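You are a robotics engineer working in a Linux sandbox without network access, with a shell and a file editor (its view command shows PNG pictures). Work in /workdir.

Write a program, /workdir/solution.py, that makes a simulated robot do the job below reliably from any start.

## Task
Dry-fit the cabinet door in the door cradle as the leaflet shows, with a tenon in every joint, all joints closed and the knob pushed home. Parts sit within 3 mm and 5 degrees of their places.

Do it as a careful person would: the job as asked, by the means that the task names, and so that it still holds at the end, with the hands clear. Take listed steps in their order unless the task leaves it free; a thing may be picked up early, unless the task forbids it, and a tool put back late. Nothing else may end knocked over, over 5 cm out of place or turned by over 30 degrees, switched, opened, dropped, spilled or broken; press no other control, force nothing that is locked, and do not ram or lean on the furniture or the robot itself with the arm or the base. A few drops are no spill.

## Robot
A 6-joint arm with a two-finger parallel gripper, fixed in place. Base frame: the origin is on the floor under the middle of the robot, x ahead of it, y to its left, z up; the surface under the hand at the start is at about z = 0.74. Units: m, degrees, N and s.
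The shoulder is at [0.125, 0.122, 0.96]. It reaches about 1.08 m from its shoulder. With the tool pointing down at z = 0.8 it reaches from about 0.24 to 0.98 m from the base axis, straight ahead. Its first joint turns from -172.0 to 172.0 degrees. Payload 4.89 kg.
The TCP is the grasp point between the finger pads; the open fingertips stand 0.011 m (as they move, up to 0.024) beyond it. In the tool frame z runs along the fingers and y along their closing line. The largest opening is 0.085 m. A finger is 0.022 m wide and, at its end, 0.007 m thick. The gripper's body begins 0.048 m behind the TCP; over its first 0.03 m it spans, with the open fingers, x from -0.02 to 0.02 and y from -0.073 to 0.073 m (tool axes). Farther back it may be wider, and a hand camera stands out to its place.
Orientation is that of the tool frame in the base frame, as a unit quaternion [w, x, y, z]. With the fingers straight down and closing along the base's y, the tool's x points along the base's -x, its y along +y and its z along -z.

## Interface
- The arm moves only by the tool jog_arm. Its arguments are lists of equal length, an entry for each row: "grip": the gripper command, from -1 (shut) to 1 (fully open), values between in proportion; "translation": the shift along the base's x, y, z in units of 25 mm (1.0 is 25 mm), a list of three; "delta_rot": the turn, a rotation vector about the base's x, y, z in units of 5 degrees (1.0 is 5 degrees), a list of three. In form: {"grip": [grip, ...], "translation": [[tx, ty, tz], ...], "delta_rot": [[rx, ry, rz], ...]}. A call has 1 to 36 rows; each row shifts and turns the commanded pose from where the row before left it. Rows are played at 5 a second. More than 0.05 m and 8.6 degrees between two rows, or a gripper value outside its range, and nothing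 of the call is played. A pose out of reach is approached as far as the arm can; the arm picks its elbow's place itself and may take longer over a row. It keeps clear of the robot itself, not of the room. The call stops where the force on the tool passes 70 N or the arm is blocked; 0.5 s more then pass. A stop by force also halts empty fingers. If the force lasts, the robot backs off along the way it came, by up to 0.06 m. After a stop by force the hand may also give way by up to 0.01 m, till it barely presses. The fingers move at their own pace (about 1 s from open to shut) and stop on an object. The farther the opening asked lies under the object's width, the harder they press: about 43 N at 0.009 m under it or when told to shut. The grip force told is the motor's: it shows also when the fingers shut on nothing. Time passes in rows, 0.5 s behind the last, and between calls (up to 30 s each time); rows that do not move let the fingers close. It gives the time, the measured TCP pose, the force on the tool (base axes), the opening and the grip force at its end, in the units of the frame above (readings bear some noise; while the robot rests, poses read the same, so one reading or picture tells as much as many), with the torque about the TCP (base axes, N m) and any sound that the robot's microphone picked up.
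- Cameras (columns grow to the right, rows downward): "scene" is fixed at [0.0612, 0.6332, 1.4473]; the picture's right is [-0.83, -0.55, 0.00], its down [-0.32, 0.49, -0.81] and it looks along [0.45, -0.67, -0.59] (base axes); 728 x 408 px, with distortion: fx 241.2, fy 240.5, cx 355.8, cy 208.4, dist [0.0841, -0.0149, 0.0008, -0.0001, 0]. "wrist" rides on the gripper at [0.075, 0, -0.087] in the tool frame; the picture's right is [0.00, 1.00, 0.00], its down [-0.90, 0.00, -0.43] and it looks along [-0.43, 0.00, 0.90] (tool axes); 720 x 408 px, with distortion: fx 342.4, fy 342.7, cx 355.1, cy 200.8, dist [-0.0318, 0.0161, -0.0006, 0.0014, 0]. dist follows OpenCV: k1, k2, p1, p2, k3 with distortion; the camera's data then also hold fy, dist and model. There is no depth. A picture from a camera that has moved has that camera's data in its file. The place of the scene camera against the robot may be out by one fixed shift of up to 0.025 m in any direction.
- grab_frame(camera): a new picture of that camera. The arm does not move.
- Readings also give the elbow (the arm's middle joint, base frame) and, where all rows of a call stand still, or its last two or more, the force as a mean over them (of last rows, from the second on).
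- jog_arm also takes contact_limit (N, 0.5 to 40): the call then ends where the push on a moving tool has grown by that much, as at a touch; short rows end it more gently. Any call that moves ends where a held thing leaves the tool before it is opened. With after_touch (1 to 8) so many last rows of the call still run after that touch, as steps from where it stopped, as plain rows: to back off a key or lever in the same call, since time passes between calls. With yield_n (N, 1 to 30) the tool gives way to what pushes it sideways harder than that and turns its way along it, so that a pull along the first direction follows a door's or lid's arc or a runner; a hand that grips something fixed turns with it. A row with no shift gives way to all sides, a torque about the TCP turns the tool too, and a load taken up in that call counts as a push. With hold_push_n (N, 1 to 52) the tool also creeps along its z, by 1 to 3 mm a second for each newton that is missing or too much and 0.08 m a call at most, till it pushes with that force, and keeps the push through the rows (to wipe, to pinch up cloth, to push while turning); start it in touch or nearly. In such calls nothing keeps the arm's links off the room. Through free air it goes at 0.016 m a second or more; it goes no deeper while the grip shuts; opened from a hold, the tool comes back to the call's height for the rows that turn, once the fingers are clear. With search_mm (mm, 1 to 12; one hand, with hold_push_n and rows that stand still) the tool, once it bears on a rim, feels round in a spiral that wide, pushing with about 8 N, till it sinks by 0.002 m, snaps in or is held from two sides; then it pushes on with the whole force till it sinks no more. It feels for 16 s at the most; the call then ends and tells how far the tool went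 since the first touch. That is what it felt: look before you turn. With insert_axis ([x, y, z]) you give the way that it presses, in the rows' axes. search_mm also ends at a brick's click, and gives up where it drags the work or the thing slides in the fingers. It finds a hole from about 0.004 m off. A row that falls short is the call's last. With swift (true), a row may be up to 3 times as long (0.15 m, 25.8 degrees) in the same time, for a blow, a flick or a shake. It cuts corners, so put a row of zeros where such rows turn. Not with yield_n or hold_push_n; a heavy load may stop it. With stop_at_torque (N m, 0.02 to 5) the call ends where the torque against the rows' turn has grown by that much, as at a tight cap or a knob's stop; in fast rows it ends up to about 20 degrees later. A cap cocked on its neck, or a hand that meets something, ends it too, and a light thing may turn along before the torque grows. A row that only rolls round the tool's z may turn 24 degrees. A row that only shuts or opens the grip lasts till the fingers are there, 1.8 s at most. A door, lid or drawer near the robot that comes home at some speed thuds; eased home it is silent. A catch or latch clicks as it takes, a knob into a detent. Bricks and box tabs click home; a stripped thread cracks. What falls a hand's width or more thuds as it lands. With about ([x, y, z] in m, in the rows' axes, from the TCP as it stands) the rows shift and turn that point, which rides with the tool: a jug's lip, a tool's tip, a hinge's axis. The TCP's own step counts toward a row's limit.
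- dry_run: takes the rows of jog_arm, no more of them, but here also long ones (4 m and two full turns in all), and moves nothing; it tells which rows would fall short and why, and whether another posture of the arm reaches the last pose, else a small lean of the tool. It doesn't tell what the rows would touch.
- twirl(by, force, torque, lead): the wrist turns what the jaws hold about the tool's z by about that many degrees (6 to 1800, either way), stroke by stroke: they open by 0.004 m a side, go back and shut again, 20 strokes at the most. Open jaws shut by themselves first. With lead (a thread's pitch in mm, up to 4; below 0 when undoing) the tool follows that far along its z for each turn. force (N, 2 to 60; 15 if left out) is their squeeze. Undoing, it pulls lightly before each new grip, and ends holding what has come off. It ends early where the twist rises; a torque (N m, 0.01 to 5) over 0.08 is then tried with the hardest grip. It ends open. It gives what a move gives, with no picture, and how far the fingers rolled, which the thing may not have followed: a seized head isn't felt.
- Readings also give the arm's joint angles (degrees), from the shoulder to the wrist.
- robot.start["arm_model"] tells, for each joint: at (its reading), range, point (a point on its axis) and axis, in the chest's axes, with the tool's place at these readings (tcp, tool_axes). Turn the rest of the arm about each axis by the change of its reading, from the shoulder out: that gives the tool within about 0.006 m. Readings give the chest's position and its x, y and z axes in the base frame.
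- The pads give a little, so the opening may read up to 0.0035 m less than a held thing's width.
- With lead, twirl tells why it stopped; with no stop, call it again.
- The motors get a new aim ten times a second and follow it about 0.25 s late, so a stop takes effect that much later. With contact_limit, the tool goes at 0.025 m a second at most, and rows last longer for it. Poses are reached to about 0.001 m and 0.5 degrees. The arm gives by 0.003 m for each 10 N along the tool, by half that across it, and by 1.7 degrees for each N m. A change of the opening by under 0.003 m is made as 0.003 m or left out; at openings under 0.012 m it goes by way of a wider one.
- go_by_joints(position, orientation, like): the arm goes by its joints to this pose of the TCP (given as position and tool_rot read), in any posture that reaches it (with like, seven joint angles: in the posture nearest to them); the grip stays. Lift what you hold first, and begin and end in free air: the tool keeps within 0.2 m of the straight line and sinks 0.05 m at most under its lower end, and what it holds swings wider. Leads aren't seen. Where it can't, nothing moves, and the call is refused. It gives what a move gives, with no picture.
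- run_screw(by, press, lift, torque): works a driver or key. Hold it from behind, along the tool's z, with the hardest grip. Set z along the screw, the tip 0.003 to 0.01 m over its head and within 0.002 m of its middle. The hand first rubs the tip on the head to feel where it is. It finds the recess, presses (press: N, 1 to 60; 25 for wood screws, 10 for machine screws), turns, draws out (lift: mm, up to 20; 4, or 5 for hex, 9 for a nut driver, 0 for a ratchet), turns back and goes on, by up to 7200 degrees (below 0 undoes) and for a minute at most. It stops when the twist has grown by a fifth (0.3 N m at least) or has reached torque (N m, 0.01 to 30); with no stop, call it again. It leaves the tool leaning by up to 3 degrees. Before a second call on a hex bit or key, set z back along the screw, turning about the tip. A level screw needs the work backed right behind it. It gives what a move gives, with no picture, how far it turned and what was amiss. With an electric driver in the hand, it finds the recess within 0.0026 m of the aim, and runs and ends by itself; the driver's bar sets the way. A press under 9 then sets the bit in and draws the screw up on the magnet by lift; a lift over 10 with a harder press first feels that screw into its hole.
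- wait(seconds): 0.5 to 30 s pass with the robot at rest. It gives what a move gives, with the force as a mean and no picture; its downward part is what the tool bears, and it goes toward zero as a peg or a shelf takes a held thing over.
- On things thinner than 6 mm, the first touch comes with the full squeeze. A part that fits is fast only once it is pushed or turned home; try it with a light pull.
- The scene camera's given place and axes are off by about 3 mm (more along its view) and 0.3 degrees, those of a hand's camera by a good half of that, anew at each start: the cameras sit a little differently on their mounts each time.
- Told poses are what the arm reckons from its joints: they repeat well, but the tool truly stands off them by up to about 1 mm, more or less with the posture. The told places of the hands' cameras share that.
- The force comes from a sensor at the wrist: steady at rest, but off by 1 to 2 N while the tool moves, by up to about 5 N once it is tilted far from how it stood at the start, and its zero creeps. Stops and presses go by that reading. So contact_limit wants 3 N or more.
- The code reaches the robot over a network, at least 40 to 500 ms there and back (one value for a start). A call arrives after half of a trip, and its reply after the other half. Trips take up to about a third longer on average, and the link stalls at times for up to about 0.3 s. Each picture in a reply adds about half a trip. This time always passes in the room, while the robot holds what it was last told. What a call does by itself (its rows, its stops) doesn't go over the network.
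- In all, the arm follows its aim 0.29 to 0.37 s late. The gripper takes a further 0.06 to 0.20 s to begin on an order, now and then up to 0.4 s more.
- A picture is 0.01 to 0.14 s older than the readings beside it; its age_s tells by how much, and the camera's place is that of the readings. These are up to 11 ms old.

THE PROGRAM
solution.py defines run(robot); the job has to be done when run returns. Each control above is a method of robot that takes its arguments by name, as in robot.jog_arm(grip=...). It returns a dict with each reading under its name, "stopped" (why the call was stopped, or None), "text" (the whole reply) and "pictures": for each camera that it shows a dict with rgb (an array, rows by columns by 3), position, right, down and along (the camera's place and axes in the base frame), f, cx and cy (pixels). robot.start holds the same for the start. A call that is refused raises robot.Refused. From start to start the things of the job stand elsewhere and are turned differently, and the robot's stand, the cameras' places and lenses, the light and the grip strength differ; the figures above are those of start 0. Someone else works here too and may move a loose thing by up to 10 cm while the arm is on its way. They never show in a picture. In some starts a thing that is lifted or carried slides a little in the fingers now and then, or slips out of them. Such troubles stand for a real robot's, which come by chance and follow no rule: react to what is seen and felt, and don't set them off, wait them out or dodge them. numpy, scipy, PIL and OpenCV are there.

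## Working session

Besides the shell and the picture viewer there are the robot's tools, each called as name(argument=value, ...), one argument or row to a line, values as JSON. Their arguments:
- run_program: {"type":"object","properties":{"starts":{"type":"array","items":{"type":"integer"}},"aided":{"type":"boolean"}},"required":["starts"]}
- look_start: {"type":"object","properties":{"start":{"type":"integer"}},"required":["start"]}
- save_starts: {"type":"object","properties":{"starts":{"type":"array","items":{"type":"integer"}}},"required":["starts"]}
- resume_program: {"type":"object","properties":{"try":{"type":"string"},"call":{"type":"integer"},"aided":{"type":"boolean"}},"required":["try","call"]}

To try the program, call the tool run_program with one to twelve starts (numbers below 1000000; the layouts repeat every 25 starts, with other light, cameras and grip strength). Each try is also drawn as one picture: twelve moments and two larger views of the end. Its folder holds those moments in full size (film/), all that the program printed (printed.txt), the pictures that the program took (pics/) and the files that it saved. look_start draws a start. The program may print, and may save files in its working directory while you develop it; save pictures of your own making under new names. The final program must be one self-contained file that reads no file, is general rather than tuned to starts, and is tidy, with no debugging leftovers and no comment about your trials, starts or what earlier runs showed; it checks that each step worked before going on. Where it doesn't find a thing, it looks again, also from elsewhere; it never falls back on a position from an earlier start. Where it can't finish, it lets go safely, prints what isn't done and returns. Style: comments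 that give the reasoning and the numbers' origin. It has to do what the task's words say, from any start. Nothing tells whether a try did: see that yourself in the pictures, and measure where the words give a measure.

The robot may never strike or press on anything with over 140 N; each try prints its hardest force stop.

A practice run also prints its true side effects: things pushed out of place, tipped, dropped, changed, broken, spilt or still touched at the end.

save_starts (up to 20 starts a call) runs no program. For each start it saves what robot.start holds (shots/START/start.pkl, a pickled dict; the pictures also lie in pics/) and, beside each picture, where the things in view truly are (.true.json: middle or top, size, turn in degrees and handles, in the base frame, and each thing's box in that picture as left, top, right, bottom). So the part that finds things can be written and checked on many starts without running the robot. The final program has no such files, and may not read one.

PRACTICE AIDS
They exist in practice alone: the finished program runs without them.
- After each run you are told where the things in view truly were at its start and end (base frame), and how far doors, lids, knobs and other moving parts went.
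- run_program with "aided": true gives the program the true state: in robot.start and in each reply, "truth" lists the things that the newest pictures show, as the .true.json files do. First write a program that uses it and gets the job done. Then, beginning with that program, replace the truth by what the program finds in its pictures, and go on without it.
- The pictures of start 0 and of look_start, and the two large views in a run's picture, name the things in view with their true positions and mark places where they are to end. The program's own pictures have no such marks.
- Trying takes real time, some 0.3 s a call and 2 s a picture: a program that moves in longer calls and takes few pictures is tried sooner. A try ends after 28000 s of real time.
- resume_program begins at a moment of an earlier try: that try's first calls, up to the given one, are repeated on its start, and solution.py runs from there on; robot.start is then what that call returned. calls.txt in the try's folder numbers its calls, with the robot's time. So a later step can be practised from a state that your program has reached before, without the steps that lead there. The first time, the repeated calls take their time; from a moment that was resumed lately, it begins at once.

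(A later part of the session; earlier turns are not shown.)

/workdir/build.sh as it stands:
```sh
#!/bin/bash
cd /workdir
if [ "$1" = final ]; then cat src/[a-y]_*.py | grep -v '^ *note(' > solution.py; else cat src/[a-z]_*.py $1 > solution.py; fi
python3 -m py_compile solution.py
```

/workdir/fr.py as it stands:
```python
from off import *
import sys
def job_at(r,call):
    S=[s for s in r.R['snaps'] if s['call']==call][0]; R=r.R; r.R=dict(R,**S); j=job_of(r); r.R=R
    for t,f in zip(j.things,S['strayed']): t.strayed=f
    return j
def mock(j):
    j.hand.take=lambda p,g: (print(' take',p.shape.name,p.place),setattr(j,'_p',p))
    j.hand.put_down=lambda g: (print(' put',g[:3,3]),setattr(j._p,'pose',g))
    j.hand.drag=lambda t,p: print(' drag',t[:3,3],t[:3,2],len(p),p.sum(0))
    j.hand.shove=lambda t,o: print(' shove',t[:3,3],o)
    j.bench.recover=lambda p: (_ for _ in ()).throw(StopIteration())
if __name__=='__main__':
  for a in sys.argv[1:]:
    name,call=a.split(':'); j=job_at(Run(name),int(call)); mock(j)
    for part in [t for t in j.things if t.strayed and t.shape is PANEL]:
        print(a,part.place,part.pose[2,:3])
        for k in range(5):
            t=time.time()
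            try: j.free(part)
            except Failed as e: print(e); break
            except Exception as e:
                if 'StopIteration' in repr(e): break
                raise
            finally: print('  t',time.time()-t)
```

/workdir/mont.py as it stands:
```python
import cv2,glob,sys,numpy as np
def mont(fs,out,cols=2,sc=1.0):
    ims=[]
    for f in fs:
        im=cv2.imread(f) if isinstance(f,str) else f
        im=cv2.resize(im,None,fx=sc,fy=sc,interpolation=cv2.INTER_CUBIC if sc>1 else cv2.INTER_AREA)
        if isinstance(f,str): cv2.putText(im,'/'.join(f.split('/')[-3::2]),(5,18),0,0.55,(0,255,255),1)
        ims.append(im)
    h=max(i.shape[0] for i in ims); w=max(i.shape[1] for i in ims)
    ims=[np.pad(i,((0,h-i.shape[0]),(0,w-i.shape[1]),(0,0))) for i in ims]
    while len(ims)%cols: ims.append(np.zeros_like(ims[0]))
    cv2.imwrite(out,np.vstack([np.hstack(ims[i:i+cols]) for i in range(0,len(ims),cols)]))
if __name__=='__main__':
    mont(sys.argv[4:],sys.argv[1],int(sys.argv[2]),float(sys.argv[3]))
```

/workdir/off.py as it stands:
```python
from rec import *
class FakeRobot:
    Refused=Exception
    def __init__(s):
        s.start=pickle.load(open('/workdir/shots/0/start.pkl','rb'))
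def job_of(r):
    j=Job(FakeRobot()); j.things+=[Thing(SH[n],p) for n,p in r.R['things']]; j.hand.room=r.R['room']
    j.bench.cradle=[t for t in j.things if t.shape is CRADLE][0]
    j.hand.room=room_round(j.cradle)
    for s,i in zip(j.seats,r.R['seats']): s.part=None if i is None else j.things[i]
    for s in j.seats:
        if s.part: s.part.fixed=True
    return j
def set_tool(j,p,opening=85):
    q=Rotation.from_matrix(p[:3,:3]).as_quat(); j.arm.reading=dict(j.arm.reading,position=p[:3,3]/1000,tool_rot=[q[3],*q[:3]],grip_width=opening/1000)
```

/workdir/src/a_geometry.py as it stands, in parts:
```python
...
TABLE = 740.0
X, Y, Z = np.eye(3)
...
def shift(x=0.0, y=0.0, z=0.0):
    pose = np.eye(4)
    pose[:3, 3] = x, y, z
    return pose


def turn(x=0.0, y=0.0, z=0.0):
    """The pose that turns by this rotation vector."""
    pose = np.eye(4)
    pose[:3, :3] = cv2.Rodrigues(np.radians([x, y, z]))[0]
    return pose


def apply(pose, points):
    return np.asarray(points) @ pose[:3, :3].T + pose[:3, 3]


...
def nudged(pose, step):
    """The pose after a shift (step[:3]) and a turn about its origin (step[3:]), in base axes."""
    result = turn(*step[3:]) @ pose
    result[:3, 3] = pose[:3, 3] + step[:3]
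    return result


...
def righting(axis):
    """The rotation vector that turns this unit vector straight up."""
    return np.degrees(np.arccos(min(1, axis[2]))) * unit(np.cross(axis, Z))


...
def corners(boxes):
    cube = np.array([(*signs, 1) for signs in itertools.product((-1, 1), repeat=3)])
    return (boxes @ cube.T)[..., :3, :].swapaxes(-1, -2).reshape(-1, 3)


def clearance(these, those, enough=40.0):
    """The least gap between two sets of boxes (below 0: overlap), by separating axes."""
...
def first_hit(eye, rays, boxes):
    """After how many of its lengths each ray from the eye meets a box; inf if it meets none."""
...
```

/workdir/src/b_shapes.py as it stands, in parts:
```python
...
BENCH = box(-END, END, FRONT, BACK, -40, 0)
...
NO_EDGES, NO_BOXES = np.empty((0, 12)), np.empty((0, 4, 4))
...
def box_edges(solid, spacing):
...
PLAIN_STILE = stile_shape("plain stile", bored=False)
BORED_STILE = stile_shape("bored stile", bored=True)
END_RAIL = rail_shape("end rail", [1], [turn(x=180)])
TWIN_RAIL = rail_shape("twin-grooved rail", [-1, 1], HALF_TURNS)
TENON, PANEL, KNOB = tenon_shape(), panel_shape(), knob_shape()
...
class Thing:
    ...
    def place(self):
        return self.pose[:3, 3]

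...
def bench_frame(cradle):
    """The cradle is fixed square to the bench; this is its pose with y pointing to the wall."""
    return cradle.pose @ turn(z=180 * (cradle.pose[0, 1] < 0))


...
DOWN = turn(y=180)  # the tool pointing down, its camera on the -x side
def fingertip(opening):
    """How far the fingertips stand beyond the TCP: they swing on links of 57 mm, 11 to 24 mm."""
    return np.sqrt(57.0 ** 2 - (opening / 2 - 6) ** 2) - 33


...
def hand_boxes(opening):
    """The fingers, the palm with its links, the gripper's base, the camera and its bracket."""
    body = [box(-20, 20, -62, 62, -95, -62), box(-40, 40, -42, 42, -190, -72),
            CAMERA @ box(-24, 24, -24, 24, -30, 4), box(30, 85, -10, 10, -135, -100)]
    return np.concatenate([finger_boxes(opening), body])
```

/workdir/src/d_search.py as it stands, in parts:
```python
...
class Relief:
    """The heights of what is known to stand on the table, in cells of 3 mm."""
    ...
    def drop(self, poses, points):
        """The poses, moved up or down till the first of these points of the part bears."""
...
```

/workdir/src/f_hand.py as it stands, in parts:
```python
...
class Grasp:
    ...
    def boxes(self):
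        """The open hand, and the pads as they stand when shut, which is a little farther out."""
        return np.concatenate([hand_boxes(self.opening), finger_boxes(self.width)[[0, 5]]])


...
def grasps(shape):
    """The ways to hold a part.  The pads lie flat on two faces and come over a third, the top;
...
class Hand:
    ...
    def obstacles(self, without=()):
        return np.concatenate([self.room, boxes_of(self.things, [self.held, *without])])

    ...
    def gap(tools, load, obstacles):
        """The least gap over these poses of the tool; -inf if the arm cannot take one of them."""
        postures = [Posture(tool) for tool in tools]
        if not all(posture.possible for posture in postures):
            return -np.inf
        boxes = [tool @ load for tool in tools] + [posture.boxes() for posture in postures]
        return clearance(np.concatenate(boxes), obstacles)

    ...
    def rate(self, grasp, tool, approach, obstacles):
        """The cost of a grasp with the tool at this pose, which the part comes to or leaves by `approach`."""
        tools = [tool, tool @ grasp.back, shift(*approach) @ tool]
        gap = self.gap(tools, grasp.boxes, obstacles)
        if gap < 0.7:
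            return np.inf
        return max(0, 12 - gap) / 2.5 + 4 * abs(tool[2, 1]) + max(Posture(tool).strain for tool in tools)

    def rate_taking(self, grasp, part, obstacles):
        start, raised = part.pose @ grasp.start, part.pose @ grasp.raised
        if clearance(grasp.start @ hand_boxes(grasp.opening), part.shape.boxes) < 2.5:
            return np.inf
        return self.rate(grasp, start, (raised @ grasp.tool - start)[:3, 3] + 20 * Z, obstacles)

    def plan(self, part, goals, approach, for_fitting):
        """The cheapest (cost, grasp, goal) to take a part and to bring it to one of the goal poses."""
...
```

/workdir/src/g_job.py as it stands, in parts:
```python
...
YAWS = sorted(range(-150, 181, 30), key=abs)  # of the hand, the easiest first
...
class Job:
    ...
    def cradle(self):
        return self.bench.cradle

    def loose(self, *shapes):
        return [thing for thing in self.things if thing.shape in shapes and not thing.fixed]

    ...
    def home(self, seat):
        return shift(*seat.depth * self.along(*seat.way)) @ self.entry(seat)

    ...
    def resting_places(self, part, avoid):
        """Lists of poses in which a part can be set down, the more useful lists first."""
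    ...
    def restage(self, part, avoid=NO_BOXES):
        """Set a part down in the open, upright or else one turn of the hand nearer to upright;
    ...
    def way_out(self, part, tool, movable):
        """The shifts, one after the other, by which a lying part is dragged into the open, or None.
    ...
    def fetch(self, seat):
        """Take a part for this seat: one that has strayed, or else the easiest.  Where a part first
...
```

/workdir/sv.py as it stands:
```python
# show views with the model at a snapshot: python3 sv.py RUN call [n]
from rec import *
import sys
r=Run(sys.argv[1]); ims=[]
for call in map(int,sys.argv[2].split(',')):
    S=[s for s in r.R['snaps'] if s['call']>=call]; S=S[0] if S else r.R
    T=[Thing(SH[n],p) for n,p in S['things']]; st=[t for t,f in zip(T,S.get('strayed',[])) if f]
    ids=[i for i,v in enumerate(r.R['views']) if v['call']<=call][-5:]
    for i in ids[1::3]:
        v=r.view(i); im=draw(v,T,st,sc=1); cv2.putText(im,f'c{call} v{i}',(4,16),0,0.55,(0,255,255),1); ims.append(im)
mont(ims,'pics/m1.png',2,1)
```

```bash
cd /workdir; cat > sl.py <<'E'
import glob,re
n=0
for d in sorted(glob.glob('runs/0*')):
    try: L=open(d+'/log.txt').read().split('\n')
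    except: continue
    g=None; plan=''; carries=0; out=[]; since=[]
    for l in L:
        w=l.split()
        if len(w)<2 or not w[0].isdigit(): continue
        if w[1] in('plan','park'): plan=' '.join(w[2:5])
        if w[1]=='grip': g=int(w[0]); carries+=1; since=[]
        elif w[1] in('hold','probe','down','peg'): since.append(w[1][0])
        if w[1]=='STOP' and 'left the tool' in l and g: out.append((plan[:18],int(w[0])-g,''.join(since)))
    n+=carries
    if out: print(d[5:],carries,out)
print(n)
E
python3 sl.py | cut -c1-220
```

```text
025_start25 6 [('middle rail 2.24', 4, '')]
025_start27 10 [('first upper tenon', 2, '')]
025_start31 9 [('last panel 2.46', 2, '')]
025_start34 4 [('last lower tenon', 3, '')]
025_start36 10 [('first upper tenon', 3, '')]
035_start34 4 [('gym panel 0.00', 2, '')]
037_start26 13 [('tenon 15.44 [460.3', 3, '')]
037_start30 7 [('gym tenon 0.00', 8, 'h')]
038_start25 9 [('gym plain stile', 2, '')]
038_start29 11 [('plain stile 9.57', 8, 'h')]
038_start31 10 [('gym plain stile', 8, 'h'), ('gym knob 0.00', 2, ''), ('gym knob 0.00', 3, '')]
039_start36 8 [('knob 12.33 [609.87', 4, '')]
042_start29 15 [('first lower tenon', 2, '')]
042_start36 16 [('last rail 2.43', 2, ''), ('first upper tenon', 4, '')]
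042_start57 23 [('first rail 1.59', 2, ''), ('middle upper tenon', 4, '')]
042_start60 16 [('first lower tenon', 2, '')]
464
```

```bash
cd /workdir; cat > inj.py <<'E'
_R=[]
def INJECT(job,seat):
    if not _R: _R.append(np.random.default_rng(int(abs(job.cradle.place[1])*1000)))
    u,share=_R[0].random(2)
    p={TENON:0.25*('upper' in seat.name),PANEL:0.25,END_RAIL:0.3,TWIN_RAIL:0.3,PLAIN_STILE:0.0,BORED_STILE:0.5,KNOB:0.0}[seat.shape]
    return 0.25+0.65*share if u<p else None
E
./build.sh inj.py
```

```text
(no output)
```

run_program(
  starts=[50,51,53,55],
  aided=true,
)

```text
start 50: the program ran to its end; ended at 1268 s after 795 calls; force stops 0; side effects: none; picture: runs/043_start50/film.png
truly, at the start (base frame, m): plain door stile middle [0.817, -0.089, 0.762], turned 100.0 degrees; bored door stile middle [0.524, -0.125, 0.762], turned 96.0 degrees; door end rail middle [0.55, 0.08, 0.795], turned 67.0 degrees; beech tenon middle [0.706, -0.358, 0.772], turned -71.0 degrees; beech tenon middle [0.779, -0.401, 0.772], turned -71.0 degrees; twin-grooved rail middle [0.551, 0.352, 0.795], turned -156.0 degrees; beech tenon middle [0.727, -0.419, 0.772], turned -71.0 degrees; beech tenon middle [0.811, -0.323, 0.772], turned -71.0 degrees; door end rail middle [0.893, 0.206, 0.795], turned -136.0 degrees; beech tenon middle [0.758, -0.34, 0.772], turned -71.0 degrees; beech tenon middle [0.831, -0.383, 0.772], turned -71.0 degrees; walnut door panel middle [0.71, 0.2, 0.81], turned -90.0 degrees; walnut door panel middle [0.77, 0.2, 0.81], turned -90.0 degrees; walnut door knob middle [0.607, -0.161, 0.76], turned 156.0 degrees; rail stand middle [0.65, 0.2, 0.752], turned -90.0 degrees
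truly, at the end (base frame, m): plain door stile middle [0.71, -0.101, 0.774], turned 90.0 degrees; bored door stile middle [0.524, -0.125, 0.762], turned 96.0 degrees; door end rail middle [0.711, 0.027, 0.852], turned -90.0 degrees; beech tenon middle [0.779, -0.401, 0.772], turned -71.0 degrees; twin-grooved rail middle [0.71, -0.1, 0.852], turned 90.0 degrees; beech tenon middle [0.811, -0.323, 0.772], turned -71.0 degrees; door end rail middle [0.71, -0.227, 0.852], turned 90.0 degrees; beech tenon middle [0.831, -0.383, 0.772], turned -71.0 degrees; walnut door panel middle [0.71, -0.037, 0.851], turned -90.0 degrees; walnut door panel middle [0.74, -0.079, 0.799], turned 178.0 degrees; walnut door knob middle [0.607, -0.161, 0.76], turned 156.0 degrees
Stopped: the panel cannot be reached.  Not in place: last panel, first upper tenon, middle upper tenon, last upper tenon, bored stile, knob
cpu 71 MB 342 seats 8

start 51: the program ran to its end; ended at 1870 s after 1295 calls; force stops 0; side effects: none; picture: runs/043_start51/film.png
truly, at the start (base frame, m): plain door stile middle [0.738, -0.229, 0.762], turned -90.0 degrees; bored door stile middle [0.46, -0.276, 0.762], turned -102.0 degrees; door end rail middle [0.657, 0.015, 0.795], turned -173.0 degrees; beech tenon middle [0.654, -0.509, 0.772], turned -116.0 degrees; beech tenon middle [0.676, -0.59, 0.772], turned -116.0 degrees; twin-grooved rail middle [0.555, -0.143, 0.795], turned -124.0 degrees; beech tenon middle [0.626, -0.566, 0.772], turned -116.0 degrees; beech tenon middle [0.753, -0.557, 0.772], turned -116.0 degrees; door end rail middle [0.795, -0.172, 0.795], turned -115.0 degrees; beech tenon middle [0.704, -0.533, 0.772], turned -116.0 degrees; beech tenon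 middle [0.725, -0.614, 0.772], turned -116.0 degrees; walnut door panel middle [0.684, 0.128, 0.81], turned -84.0 degrees; walnut door panel middle [0.744, 0.134, 0.81], turned -84.0 degrees; walnut door knob middle [0.567, -0.312, 0.76], turned 148.0 degrees; tenon block middle [0.663, -0.548, 0.752], turned -116.0 degrees
truly, at the end (base frame, m): plain door stile middle [0.66, -0.2, 0.774], turned -90.0 degrees; bored door stile middle [0.659, -0.199, 0.929], turned -90.0 degrees; door end rail middle [0.659, -0.327, 0.852], turned 90.0 degrees; twin-grooved rail middle [0.66, -0.2, 0.852], turned -90.0 degrees; door end rail middle [0.66, -0.073, 0.852], turned -90.0 degrees; walnut door panel middle [0.66, -0.136, 0.851], turned -90.0 degrees; walnut door panel middle [0.659, -0.264, 0.851], turned -90.0 degrees; walnut door knob middle [0.643, -0.199, 0.937], turned 94.0 degrees; rail stand middle [0.625, 0.121, 0.752], turned -84.0 degrees
The door is fitted together and the knob is home.
cpu 94 MB 512 seats 14

start 53: the program ran to its end; ended at 1716 s after 1072 calls; force stops 0; side effects: none; picture: runs/043_start53/film.png
truly, at the start (base frame, m): plain door stile middle [0.785, -0.103, 0.762], turned -86.0 degrees; bored door stile middle [0.642, -0.149, 0.762], turned -91.0 degrees; door end rail middle [0.765, 0.369, 0.795], turned -97.0 degrees; beech tenon middle [0.767, -0.369, 0.772], turned -75.0 degrees; beech tenon middle [0.837, -0.417, 0.772], turned -75.0 degrees; twin-grooved rail middle [0.971, 0.379, 0.795], turned -109.0 degrees; beech tenon middle [0.783, -0.431, 0.772], turned -75.0 degrees; beech tenon middle [0.873, -0.341, 0.772], turned -75.0 degrees; door end rail middle [0.679, 0.068, 0.795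], turned -9.0 degrees; beech tenon middle [0.82, -0.355, 0.772], turned -75.0 degrees; beech tenon middle [0.89, -0.403, 0.772], turned -75.0 degrees; walnut door panel middle [0.869, 0.293, 0.81], turned -83.0 degrees; walnut door panel middle [0.929, 0.301, 0.81], turned -83.0 degrees; walnut door knob middle [0.723, -0.231, 0.76], turned 120.0 degrees
truly, at the end (base frame, m): plain door stile middle [0.86, -0.05, 0.774], turned -90.0 degrees; bored door stile middle [0.861, -0.049, 0.93], turned -90.0 degrees; door end rail middle [0.86, -0.176, 0.852], turned 90.0 degrees; twin-grooved rail middle [0.861, -0.05, 0.852], turned -90.0 degrees; door end rail middle [0.861, 0.078, 0.852], turned -90.0 degrees; walnut door panel middle [0.861, 0.014, 0.851], turned -90.0 degrees; walnut door panel middle [0.86, -0.113, 0.851], turned -90.0 degrees; walnut door knob middle [0.845, -0.049, 0.938], turned 91.0 degrees
The door is fitted together and the knob is home.
cpu 47 MB 306 seats 14

start 55: the program ran to its end; ended at 943 s after 661 calls; force stops 0; side effects: none; picture: runs/043_start55/film.png
truly, at the start (base frame, m): plain door stile middle [0.73, -0.156, 0.762], turned -84.0 degrees; bored door stile middle [0.653, -0.15, 0.762], turned -95.0 degrees; door end rail middle [0.655, 0.043, 0.795], turned 129.0 degrees; beech tenon middle [0.858, -0.342, 0.772], turned -83.0 degrees; beech tenon middle [0.921, -0.398, 0.772], turned -83.0 degrees; twin-grooved rail middle [0.947, 0.062, 0.795], turned -83.0 degrees; beech tenon middle [0.867, -0.405, 0.772], turned -83.0 degrees; beech tenon middle [0.968, -0.328, 0.772], turned -83.0 degrees; door end rail middle [0.761, 0.111, 0.795], turned 25.0 degrees; beech tenon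 middle [0.913, -0.335, 0.772], turned -83.0 degrees; beech tenon middle [0.976, -0.391, 0.772], turned -83.0 degrees; walnut door panel middle [0.895, 0.175, 0.81], turned -99.0 degrees; walnut door panel middle [0.954, 0.165, 0.81], turned -99.0 degrees; walnut door knob middle [0.662, -0.374, 0.76], turned 123.0 degrees
truly, at the end (base frame, m): plain door stile middle [0.86, -0.099, 0.774], turned -90.0 degrees; bored door stile middle [0.653, -0.15, 0.762], turned -95.0 degrees; door end rail middle [0.859, 0.028, 0.852], turned -90.0 degrees; beech tenon middle [0.921, -0.398, 0.772], turned -83.0 degrees; twin-grooved rail middle [0.929, -0.034, 0.757], turned 0.0 degrees; beech tenon middle [0.859, -0.099, 0.796], turned -90.0 degrees; beech tenon middle [0.968, -0.328, 0.772], turned -83.0 degrees; door end rail middle [0.761, 0.111, 0.795], turned 25.0 degrees; beech tenon middle [0.859, -0.226, 0.796], turned -90.0 degrees; beech tenon middle [0.976, -0.391, 0.772], turned -83.0 degrees; walnut door panel middle [0.895, 0.175, 0.81], turned -99.0 degrees; walnut door panel middle [0.954, 0.165, 0.81], turned -99.0 degrees; walnut door knob middle [0.662, -0.374, 0.76], turned 123.0 degrees
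Stopped: the twin-grooved rail cannot be reached.  Not in place: middle rail, last rail, first panel, last panel, first upper tenon, middle upper tenon, last upper tenon, bored stile, knob
cpu 68 MB 319 seats 5
```

```bash
cd /workdir; python3 logs.py 043 | cut -c1-1500; python3 sv.py 043_start50 795; cp pics/m1.png pics/m2.png; python3 sv.py 043_start55 661; python3 -c "
import cv2,numpy as np
cv2.imwrite('pics/m1.png',np.vstack([cv2.imread('pics/m2.png'),cv2.imread('pics/m1.png')]))"
```

```text
50 |ps hd1|flt hd-0|mlt H(2,1,0) d2|llt hd0|fr hd-0|mr hd-1|lr <fell@466> <found 771,118,750 up -0.0 -1.0 -0.0 s0.73 @508>|lr! <park c12 up 0 0 -1> h|lr H(-0,4,0) d-0|fp <fell@634> <found 651,197,823 up -0.4 0.0 -0.9 s0.76 @666>|fp hd-0|lp <fell@758> <found 740,-78,799 up 1.0 -0.0 -0.0 s0.58 @794>|lp! <failed seat)@794>
51 |ps hd0|flt hd-0|mlt hd1|llt hd0|fr SLIP@378 <fell@378> <found 757,-259,750 up 0.0 1.0 -0.0 s0.62 @416>|fr! <park c11 up 0 0 1> SLIP@434 <fell@434> <found 753,-257,756 up 0.3 -1.0 -0.0 s0.59 @471>|fr! <park c12 up 0 0 1> h|fr hd-1|mr hd0|lr <fell@652> <found 551,-103,750 up 0.0 1.0 0.0 s0.68 @691>|lr! <park c10 up 0 0 1> h|lr hd-0|fp hd0|lp hd-0|fut hd-1|mut hd0|lut hd1|bs hd-0|k <lost@1155> <found 567,-312,760 up 0.0 0.0 1.0 s0.77 @1198>|k h pppppppinch45.2
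53 |ps hd1|flt hd-0|mlt hd-0|llt hd-0|fr hd0|mr hd-0|lr <fell@482> <found 754,127,750 up -0.0 1.0 0.0 s0.77 @523>|lr! <park c10 up 0 0 -1> h|lr hd-0|fp hd0|lp hd0|fut hd0|mut hd0|lut hd1|bs hd-1|k h ppppppinch45.6
55 |ps hd1|flt hd0|mlt hd-0|llt hd1|fr <fell@376> <found 709,-5,750 up -0.0 -1.0 -0.0 s0.75 @416>|fr! <park c7 up 0 -1 0> h|fr! <park c10 up 0 0 1> <lost@460> <found 789,380,750 up -0.0 -1.0 0.0 s0.78 @497>|fr! <park c10 up 0 0 1> h|fr hd-1|mr <fell@619> <found 929,-34,757 up 0.3 0.9 -0.0 s0.72 @659>|mr! <failed ~~~~^^^^^^^^^^^@659>
```

View /workdir/pics/m1.png

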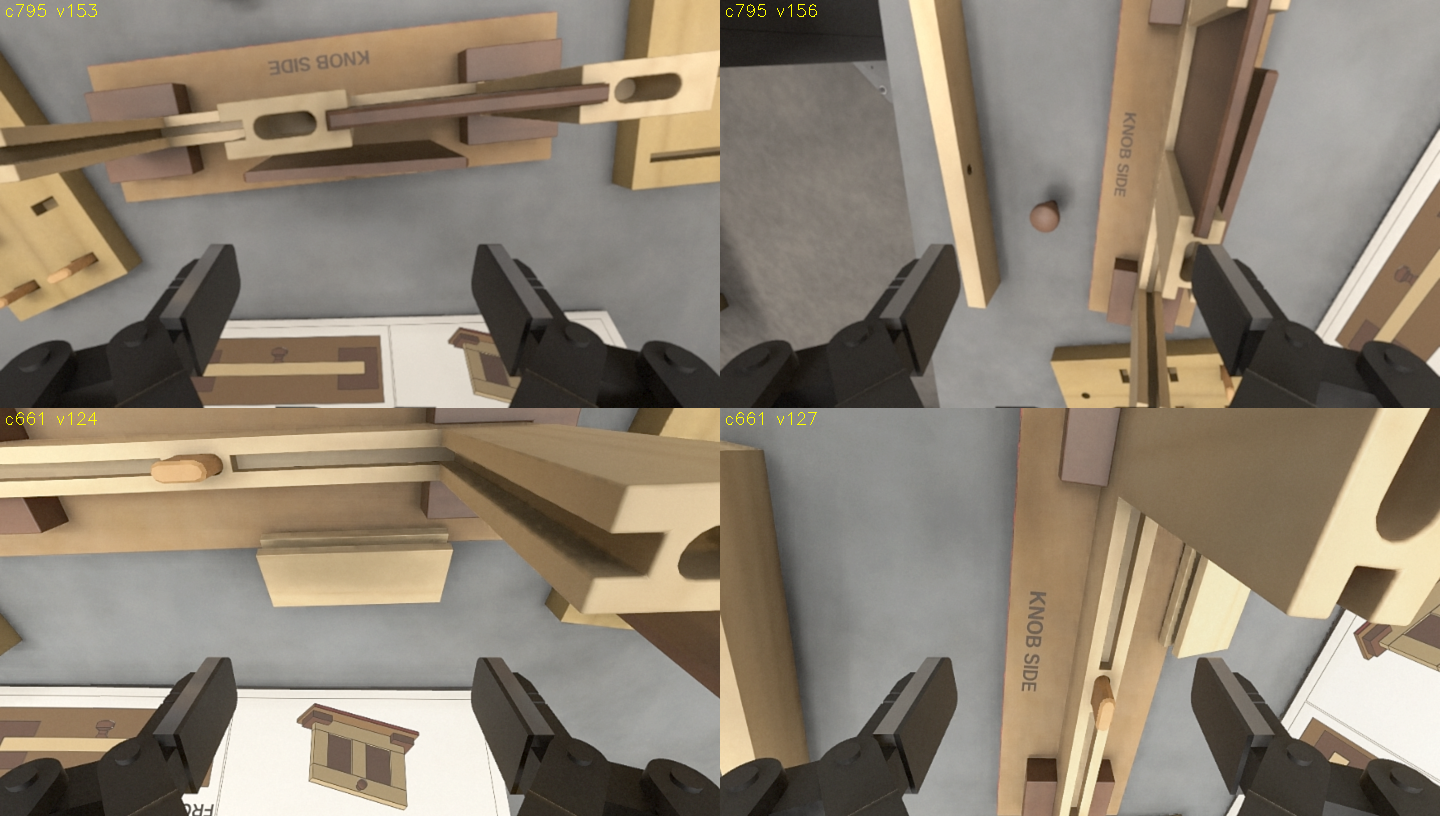

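```bash
cd /workdir; head -3 runs/042_start57/calls.txt | cut -c1-300; cat > sl2.py <<'E'
import glob,re
for d in sorted(glob.glob('runs/0*')):
    try: L=open(d+'/log.txt').read().split('\n'); C=open(d+'/calls.txt').read().split('\n')
    except: continue
    g=None
    for i,l in enumerate(L):
        w=l.split()
        if len(w)<2 or not w[0].isdigit(): continue
        if w[1]=='grip': g=int(w[0])
        if w[1]=='STOP' and 'left the tool' in l and g:
            s=int(w[0]); T={int(c.split()[0].strip(':.')):c for c in C if c.split() and c.split()[0].strip(':.').isdigit()}
            t=lambda k: float(re.search(r'([\d.]+) s',T[k]).group(1))
            nxt=[x for x in L[i+1:i+4] if ' fell ' in x]
            print(d[5:],s-g,'t since grip',[round(t(k)-t(g),1) for k in range(g+1,s+1)][-4:],nxt[0].split(' ',2)[2] if nxt else '')
E
python3 sl2.py | cut -c1-220
```

```text
1 1.0 s jog_arm
2 2.8 s jog_arm
3 3.9 s jog_arm
025_start25 4 t since grip [1.4, 3.1, 4.5, 9.1] twin-grooved rail [616.21 -71.20 949.42]
025_start27 2 t since grip [1.5, 3.3] tenon [868.13 -315.58 914.62]
025_start31 2 t since grip [1.4, 3.1] panel [820.48 300.60 979.14]
025_start34 3 t since grip [1.4, 3.2, 5.6] tenon [710.67 -153.49 915.14]
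025_start36 3 t since grip [1.4, 3.1, 4.5] tenon [697.23 -293.41 914.81]
035_start34 2 t since grip [1.5, 3.0] panel [770.02 298.64 953.81]
037_start26 3 t since grip [1.4, 3.2, 9.3] tenon [475.51 -551.84 914.05]
037_start30 8 t since grip [8.9, 9.1, 10.7, 13.1] tenon [858.33 -207.94 915.03]
038_start25 2 t since grip [1.3, 3.1] plain stile [814.32 -89.21 917.97]
038_start29 8 t since grip [12.0, 12.3, 15.0, 18.6] plain stile [622.30 -42.85 1038.51]
038_start31 8 t since grip [7.3, 7.5, 9.2, 10.9] plain stile [652.28 27.42 918.06]
038_start31 2 t since grip [1.4, 3.2] knob [613.82 -197.66 906.99]
038_start31 3 t since grip [1.5, 3.3, 5.2] knob [602.93 -193.71 913.49]
039_start36 4 t since grip [1.5, 3.3, 7.3, 8.8] knob [609.45 -498.00 796.77]
042_start29 2 t since grip [1.6, 3.3] tenon [657.56 -340.48 915.20]
042_start36 2 t since grip [1.4, 3.2] end rail [836.25 403.11 948.93]
042_start36 4 t since grip [1.4, 3.0, 4.4, 7.8] tenon [720.82 111.95 965.62]
042_start57 2 t since grip [1.5, 3.2] end rail [438.70 170.41 920.15]
042_start57 4 t since grip [1.5, 3.2, 4.7, 6.9] tenon [581.54 -191.72 947.48]
042_start60 2 t since grip [1.4, 3.0] tenon [661.07 -387.77 915.47]
043_start51 3 t since grip [1.4, 3.2, 4.9] end rail [724.13 -120.45 949.72]
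043_start51 2 t since grip [1.4, 3.1] end rail [756.81 -259.00 888.06]
```

```bash
cd /workdir; ls runs | grep -E "^0(30|31|42|43)"; cat dev.py | head -30; cat > cov.py <<'E'
# planner coverage for dropped parts: python3 cov.py seed n shapes
from fr import *
from scipy.optimize import minimize
RUNS=[os.path.basename(d) for d in sorted(glob.glob('runs/0*')) if os.path.basename(d)[:3] in('030','031','042','043')]
def settle(part,things,rng):
    rel=Relief([t for t in things if t is not part]); pts=np.vstack(part.shape.bodies)[::7] if part.shape is KNOB else np.vstack([box_edges(part.shape.boxes[0],3)[:,:3],(np.mgrid[-1:1:9j,-1:1:2j,-1:1:9j].reshape(3,-1).T*part.shape.half)])
    p=rel.drop(part.pose[None],pts)[0]
    for sc in (8,5,3,2,1,0.5,0.25):
        for _ in range(3):
            c=np.array([p]+[nudged(p,np.r_[rng.normal(size=2)*sc/3,0,rng.normal(size=2)*sc,0]) for _ in range(60)]); c=rel.drop(c,pts); p=c[(c[:,2,3]+0.25*norm(c[:,:2,3]-p[:2,3],axis=1)).argmin()]
    up=p[:3,abs(p[2,:3]).argmax()]
    if abs(up[2])>0.998 and part.shape is not KNOB: p=rel.drop(nudged(p,np.r_[0,0,0,righting(up*np.sign(up[2]))])[None],pts)[0]
    part.pose=p
def scene(seed,kinds):
    rng=np.random.default_rng(seed)
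    while True:
        r=Run(RUNS[rng.integers(len(RUNS))]); k=rng.integers(14)
        S=[s for s in r.R['snaps'] if sum(i is not None for i in s['seats'])==k]
        if not S: continue
        j=job_at(r,S[0]['call']); seat=j.seats[k]
        if seat.shape.name.split()[-1] in kinds and not any(t.strayed for t in j.things): break
    L=j.loose(seat.shape); part=L[rng.integers(len(L))]; home=j.cradle.pose@seat.pose
    share=rng.uniform(0,1)*(rng.random()>0.4); xy=part.place[:2]+share*(home[:2,3]-part.place[:2])+rng.normal(size=2)*35
    att=turn(y=72) if part.shape is KNOB else turn(x=90)
    part.pose=shift(*xy,800)@turn(z=rng.uniform(0,360))@att; part.strayed=True; settle(part,j.things,rng)
    return j,seat,part,rng,r
def attempt(j,seat,part,rng):
    acts=[]; st={}
    def take(p,g): st['p']=p
    def put(g): st['p'].pose=g; acts.append('put'+('' if st['p'] is part else ':'+st['p'].shape.name[-4:]))
    j.hand.take=take; j.hand.put_down=put
    j.hand.drag=lambda t,p,*a: acts.append('drag%d'%len(p)); j.hand.shove=lambda t,o: acts.append('shove')
    def rec(p):
        if p.shape is not KNOB and not (p.shape is PANEL and p.place[2]<TABLE+5): settle(p,j.things,rng)
    j.bench.recover=rec; j.sight=lambda *a:None; j.arm.grip=lambda o:None; j.bench.face_bore=lambda s:None
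    for n in range(9):
        try:
            if j.fetch(seat): return 'OK',acts
        except Failed as e: return 'FAIL',acts
    return 'LOOP',acts
if __name__=='__main__':
    seeds=eval(sys.argv[1])
    for seed in seeds:
        j,seat,part,rng,r=scene(seed,sys.argv[2].split(',')); p0=part.pose; t=time.time()
        res,acts=attempt(j,seat,part,rng)
        print(seed,res,r.d[-11:],seat.name,p0[:3,3].round(),apply(inv(bench_frame(j.cradle)),p0[:3,3])[:2].round(),'tilt %.0f'%np.degrees(np.arccos(min(1,abs(p0[2,:3]).max()))),acts,'%.0fs'%(time.time()-t),flush=True)
E
export OMP_NUM_THREADS=1 OPENBLAS_NUM_THREADS=1; (timeout 500 python3 cov.py "range(0,40)" panel > cov_p.txt 2>&1 &) ; timeout 500 python3 cov.py "range(0,70)" rail,tenon,stile,knob > cov_r.txt 2>&1; sleep 5; cut -d' ' -f2 cov_p.txt | sort | uniq -c;  cut -d' ' -f2 cov_r.txt | sort | uniq -c; grep -v OK cov_p.txt cov_r.txt | cut -c1-170
```

```text
030_start35
031_start50
031_start52
031_start53
031_start54
031_start56
031_start58
031_start59
031_start61
042_start29
042_start36
042_start57
042_start60
043_start50
043_start51
043_start53
043_start55
import pickle,glob,cv2,numpy as np,sys,time
def load(files=None):
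    g={'note':lambda *a:None}
    src=''.join(open(f).read() for f in sorted(glob.glob('/workdir/src/[a-y]_*.py')))
    exec(compile(src,'solution_src','exec'),g); open('/tmp/solution_src','w').write(src); return g
globals().update({k:v for k,v in load().items() if not k.startswith('__')})
from mont import mont
def old_views(run):
    S=pickle.load(open(f'/workdir/runs/{run}/shots.pkl','rb')); S=[s for s in S if s['pic']['rgb'].shape[1]==720]; lens=Lens(S[0]['pic']); V=[]
    for s in S:
        v=View(lens,s['pic'],np.array(s['last']['position'])*1000,s['last']['grip_width']*1000); v.rgb=s['pic']['rgb']; v.truth=s['rd'].get('truth'); v.tag=s['tag']; V.append(v)
    return V
def draw(v,things,only=None,sc=2,crop=None,fingers=False,gamma=0.75,dots=True):
    im=cv2.resize(v.rgb[...,::-1],None,fx=sc,fy=sc,interpolation=cv2.INTER_CUBIC); im=(255*(im/255.)**gamma).astype(np.uint8)
    for t in (things if only is None else only) if dots else []:
        tr=Tracks(v,t,things,2)
        if not tr.count: continue
        o,s=tr.nearest(2)
        for u,q in zip(tr.pixels,s*np.exp(-0.5*(o/0.8)**2)): cv2.circle(im,tuple(((u+.5)*sc-.5).round().astype(int)),1,(0,255,0) if q>0.4 else (0,0,255),-1)
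    if fingers:
        for b in v.fingers: cv2.polylines(im,[cv2.convexHull((v.project(corners(b))*sc).astype(np.int32))],True,(255,255,0),1)
    if crop is not None:
        u=v.project(np.array([crop[0]],float))[0]; w,h=crop[1:]; x=int(np.clip(u[0]-w/2,0,720-w)*sc); y=int(np.clip(u[1]-h/2,0,408-h)*sc); im=im[y:y+int(h*sc),x:x+int(w*sc)]
    return im
def ps(p):
    r=rotation_between(turn(z=heading(p)),p)
    return '(%.2f %.2f %.2f yaw %.2f tilt %.2f %.2f)'%(*p[:3,3],heading(p),r[0],r[1])
np.set_printoptions(precision=2,suppress=True,linewidth=150)
      8 
      1 (most
      1 [Errno
      8 
      1 (most
      1 [Errno
cov_p.txt:Traceback (most recent call last):
cov_p.txt:  File "/workdir/cov.py", line 44, in <module>
cov_p.txt:    j,seat,part,rng,r=scene(seed,sys.argv[2].split(',')); p0=part.pose; t=time.time()
cov_p.txt:                      ~~~~~^^^^^^^^^^^^^^^^^^^^^^^^^^^^^
cov_p.txt:  File "/workdir/cov.py", line 17, in scene
cov_p.txt:    r=Run(RUNS[rng.integers(len(RUNS))]); k=rng.integers(14)
cov_p.txt:  File "/workdir/rec.py", line 6, in __init__
cov_p.txt:    s.d=sorted(glob.glob(f'/workdir/runs/*{name}*'))[-1]; s.R=pickle.load(open(s.d+'/rec.pkl','rb')); s.rec=s.R['rec']
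cov_p.txt:                                                                          ~~~~^^^^^^^^^^^^^^^^^^^^^
cov_p.txt:FileNotFoundError: [Errno 2] No such file or directory: '/workdir/runs/031_start61/rec.pkl'
cov_r.txt:Traceback (most recent call last):
cov_r.txt:  File "/workdir/cov.py", line 44, in <module>
cov_r.txt:    j,seat,part,rng,r=scene(seed,sys.argv[2].split(',')); p0=part.pose; t=time.time()
cov_r.txt:                      ~~~~~^^^^^^^^^^^^^^^^^^^^^^^^^^^^^
cov_r.txt:  File "/workdir/cov.py", line 17, in scene
cov_r.txt:    r=Run(RUNS[rng.integers(len(RUNS))]); k=rng.integers(14)
cov_r.txt:  File "/workdir/rec.py", line 6, in __init__
cov_r.txt:    s.d=sorted(glob.glob(f'/workdir/runs/*{name}*'))[-1]; s.R=pickle.load(open(s.d+'/rec.pkl','rb')); s.rec=s.R['rec']
cov_r.txt:                                                                          ~~~~^^^^^^^^^^^^^^^^^^^^^
cov_r.txt:FileNotFoundError: [Errno 2] No such file or directory: '/workdir/runs/031_start61/rec.pkl'
```

```bash
cd /workdir; sed -i "s/if os.path.basename(d)\[:3\] in('030','031','042','043')\]/if os.path.basename(d)[:3] in('030','031','042','043') and os.path.exists(d+'\/rec.pkl')]/" cov.py; sed -i "s/zip(j.things,S\['strayed'\])/zip(j.things,S.get('strayed',[]))/" fr.py; cat > cov.sh <<'E'
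export OMP_NUM_THREADS=1 OPENBLAS_NUM_THREADS=1
timeout 560 python3 cov.py "$1" panel > cov_p.txt 2>&1 &
timeout 560 python3 cov.py "$2" rail,tenon,stile,knob > cov_r.txt 2>&1; wait
cut -d' ' -f2 cov_p.txt | sort | uniq -c;  cut -d' ' -f2 cov_r.txt | sort | uniq -c; grep -hv OK cov_p.txt cov_r.txt | cut -c1-170
E
bash cov.sh "range(40)" "range(70)"
```

```text
      3 FAIL
     37 OK
      3 FAIL
      1 LOOP
     66 OK
10 FAIL 031_start53 first panel [947. 231. 762.] [-281.   87.] tilt 15 [] 0s
28 FAIL 031_start58 first panel [897. 165. 760.] [-214.   87.] tilt 13 [] 1s
29 FAIL 031_start53 first panel [939. 299. 767.] [-349.   79.] tilt 0 [] 0s
4 FAIL 043_start55 first lower tenon [ 913. -257.  756.] [156.  53.] tilt 0 ['put:enon', 'put:enon'] 12s
5 LOOP 030_start35 last upper tenon [ 822. -437.  744.] [337.  62.] tilt 0 ['drag20', 'put', 'put', 'put', 'put', 'put', 'put', 'put', 'put'] 10s
39 FAIL 043_start50 first lower tenon [740. -92. 755.] [-7. 30.] tilt 0 [] 2s
56 FAIL 031_start59 middle upper tenon [745.  41. 755.] [-40.  36.] tilt 0 [] 1s
```

```bash
cd /workdir; cat > dbg.py <<'E'
from cov import *
def plot(j,part,name,extra=()):
    im=np.full((700,1000,3),90,np.uint8); P=lambda p:np.c_[500-(p[:,1]-j.cradle.place[1])*0.85,640-(p[:,0]-j.cradle.place[0]+290)*0.85].astype(np.int32)
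    cv2.polylines(im,[cv2.convexHull(P(corners(bench_frame(j.cradle)@BENCH)))],True,(0,0,0),2)
    B=[(b,t) for t in j.things for b in t.boxes]
    for b,t in sorted(B,key=lambda e:corners(e[0])[:,2].max()):
        h=corners(b)[:,2].max()-740; c=(0,0,255) if t is part else (int(min(255,110+h)),int(min(255,130+h)),int(min(255,150+h)))
        H=cv2.convexHull(P(corners(b))); cv2.fillConvexPoly(im,H,c); cv2.polylines(im,[H],True,(30,30,30),1)
    cv2.putText(im,name,(10,30),0,1,(0,255,255),2); return im[130:]if 0 else im
if __name__=='__main__':
    ims=[]
    for a in sys.argv[1:]:
        seed,kind=a.split(':'); j,seat,part,rng,r=scene(int(seed),['panel'] if kind=='p' else ['rail','tenon','stile','knob']); ims.append(cv2.resize(plot(j,part,a),None,fx=0.55,fy=0.55,interpolation=cv2.INTER_AREA))
    mont(ims,'pics/m1.png',3,1)
E
python3 dbg.py 10:p 28:p 29:p 4:r 5:r 39:r 56:r
```

```text
(no output)
```

View /workdir/pics/m1.png

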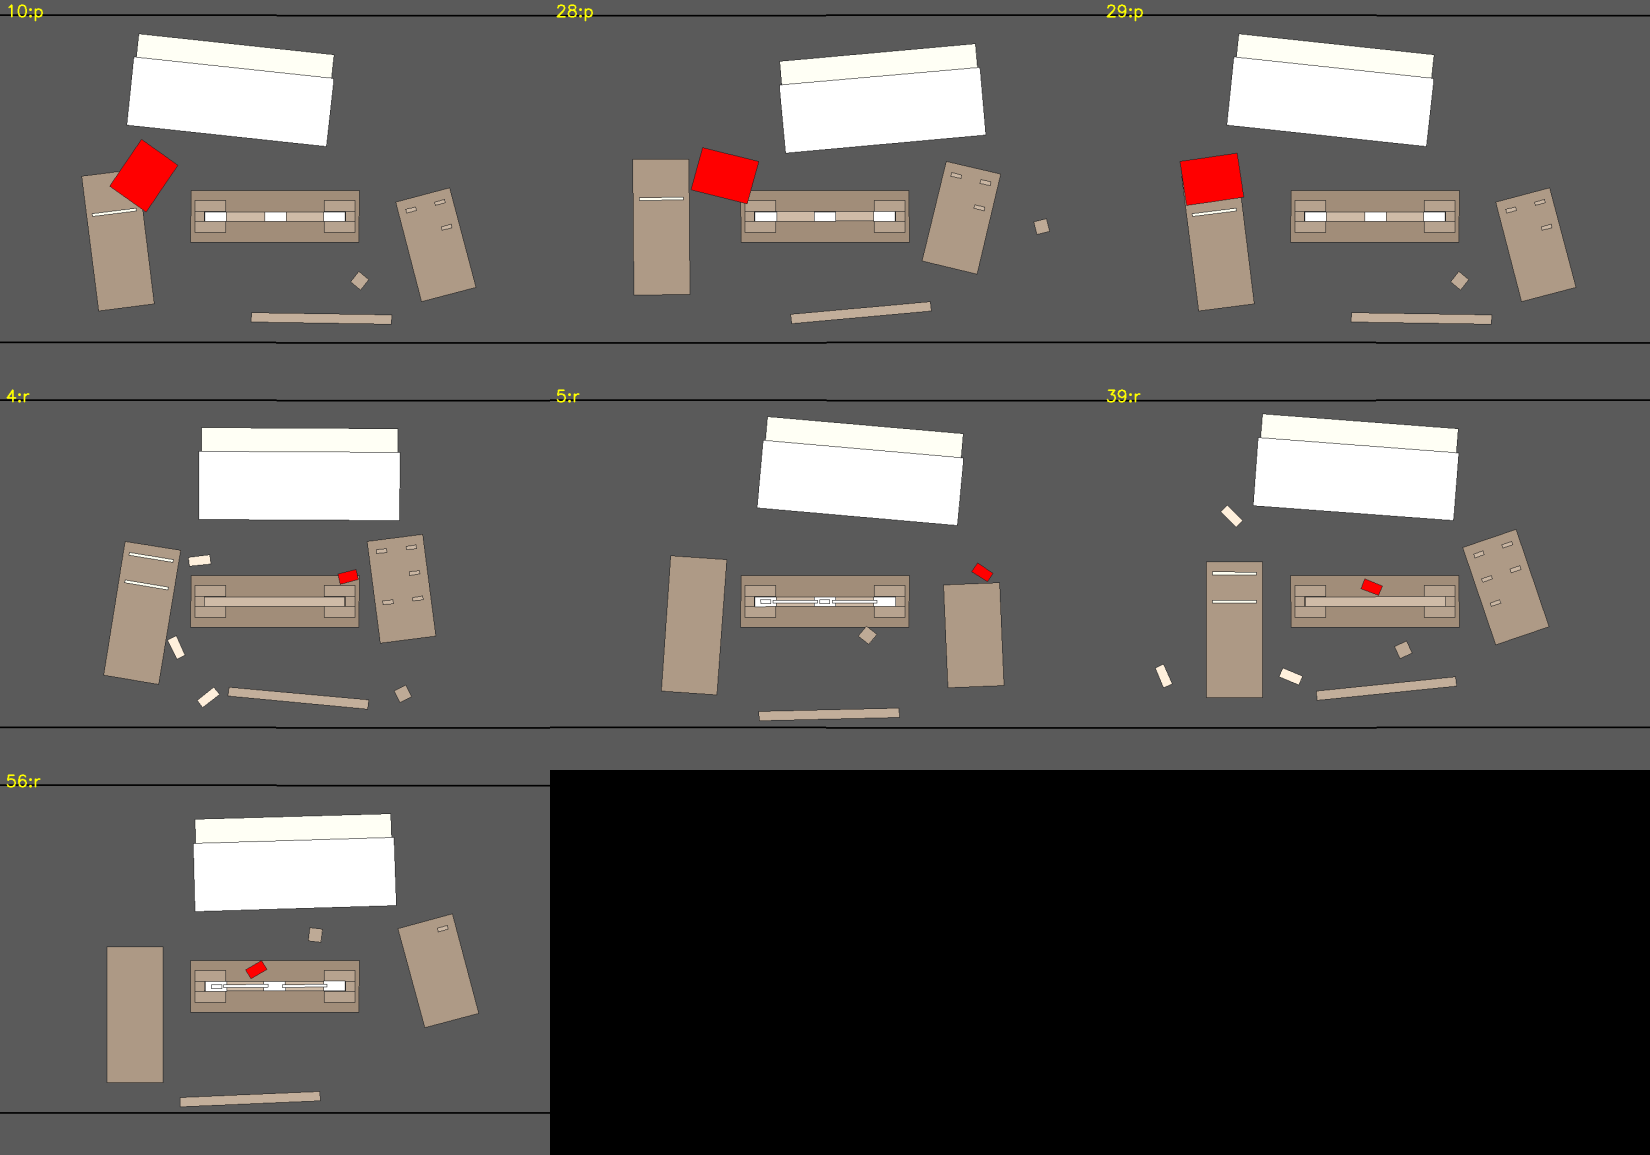

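```bash
cd /workdir; cat > k5.py <<'E'
from cov import *
j,seat,part,rng,r=scene(39,['rail','tenon','stile','knob'])
print(part.pose,part.strayed)
sky = part.place + 500 * Z
top = sky - Z * first_hit(sky, -Z[None], part.boxes); print(top)
for lean, yaw in itertools.product((0, 20), YAWS):
    tool = shift(*top) @ turn(z=yaw) @ turn(y=lean) @ DOWN @ shift(11 * (lean > 0), 0, -fingertip(0))
    print(lean,yaw,round(j.hand.gap([tool], hand_boxes(0), j.hand.obstacles([part])),1),j.way_out(part,tool,[]) is not None)
for t in j.things: print(t.shape.name,round(clearance(shift(x=80)@part.boxes,t.boxes,200)),end='; ')
j,seat,part,rng,r=scene(5,['rail','tenon','stile','knob'])
import cov
globals()['Job'].restage.__globals__['note']=lambda *a:print(*a)
attempt(j,seat,part,rng)
E
python3 k5.py
```

```text
[[  0.93  -0.    -0.36 740.29]
 [ -0.36   0.    -0.93 -92.43]
 [  0.     1.    -0.   755.32]
 [  0.     0.     0.     1.  ]] True
[740.29 -92.43 759.32]
0 0 0.3 False
0 -30 -0.9 False
0 30 -0.9 False
0 -60 -0.9 False
0 60 -0.9 False
0 -90 -0.9 False
0 90 -0.9 False
0 -120 -0.9 False
0 120 -0.9 False
0 -150 -0.9 False
0 150 -inf False
0 180 0.3 False
20 0 -0.3 False
20 -30 -1.2 False
20 30 -1.2 False
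20 -60 -3.1 False
20 60 -3.1 False
20 -90 -4.1 False
20 90 -4.1 False
20 -120 -4.2 False
20 120 -4.1 False
20 -150 -5.7 False
20 150 -inf False
20 180 -2.9 False
leaflet 59; cradle 38; tenon block 164; stand 200; tenon 200; tenon 52; tenon 200; tenon 200; tenon 186; tenon 200; panel 200; panel 200; plain stile 83; bored stile 200; end rail 200; twin-grooved rail 200; end rail 200; knob 187; plan last upper tenon inf None
drag tenon 0 0 21 [-140.09 -109.88    0.09]
plan last upper tenon inf None
park tenon 12.740936386978428 [ 619.34 -590.33  744.  ] [0. 1. 0.]
plan last upper tenon inf None
park tenon 12.709889892037541 [ 619.34 -590.33  744.  ] [0. 1. 0.]
plan last upper tenon inf None
park tenon 12.709889892037541 [ 619.34 -590.33  744.  ] [0. 1. 0.]
plan last upper tenon inf None
park tenon 12.709889892037541 [ 619.34 -590.33  744.  ] [0. 1. 0.]
plan last upper tenon inf None
park tenon 12.709889892037541 [ 619.34 -590.33  744.  ] [0. 1. 0.]
plan last upper tenon inf None
park tenon 12.709889892037541 [ 619.34 -590.33  744.  ] [0. 1. 0.]
plan last upper tenon inf None
park tenon 12.709889892037541 [ 619.34 -590.33  744.  ] [0. 1. 0.]
plan last upper tenon inf None
park tenon 12.709889892037541 [ 619.34 -590.33  744.  ] [0. 1. 0.]
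```

```bash
cd /workdir; cat > k5.py <<'E'
from cov import *
j,seat,part,rng,r=scene(5,['rail','tenon','stile','knob'])
attempt(j,seat,part,rng); print(part.pose)
L=j.resting_places(part,NO_BOXES); print([len(l) for l in L], {tuple(p[:2,3].round()) for p in L[0]})
obs=j.hand.obstacles([part]); n=0
for g in grasps(TENON):
    t=part.pose@g.start; lean=np.degrees(np.arccos(-t[2,2]))
    if 20<lean<68:
        c=j.hand.rate_taking(g,part,obs)
        if c<np.inf:
            b=[(round(np.degrees(np.arccos(-(G@g.tool)[2,2]))),round(j.hand.rate(g,G@g.tool,40*Z,obs),1)) for G in L[0] if -(G@g.tool)[2,2]>0.37]
            print(round(lean),t[:3,2].round(2),round(c,1),g.width,len(b),min(b,key=lambda e:e[1]) if b else None)
E
python3 k5.py | head -60
```

```text
[[  -0.87   -0.      0.5   619.34]
 [   0.5    -0.      0.87 -590.33]
 [   0.      1.      0.    744.  ]
 [   0.      0.      0.      1.  ]]
[24, 24] {(np.float64(619.0), np.float64(-590.0))}
```

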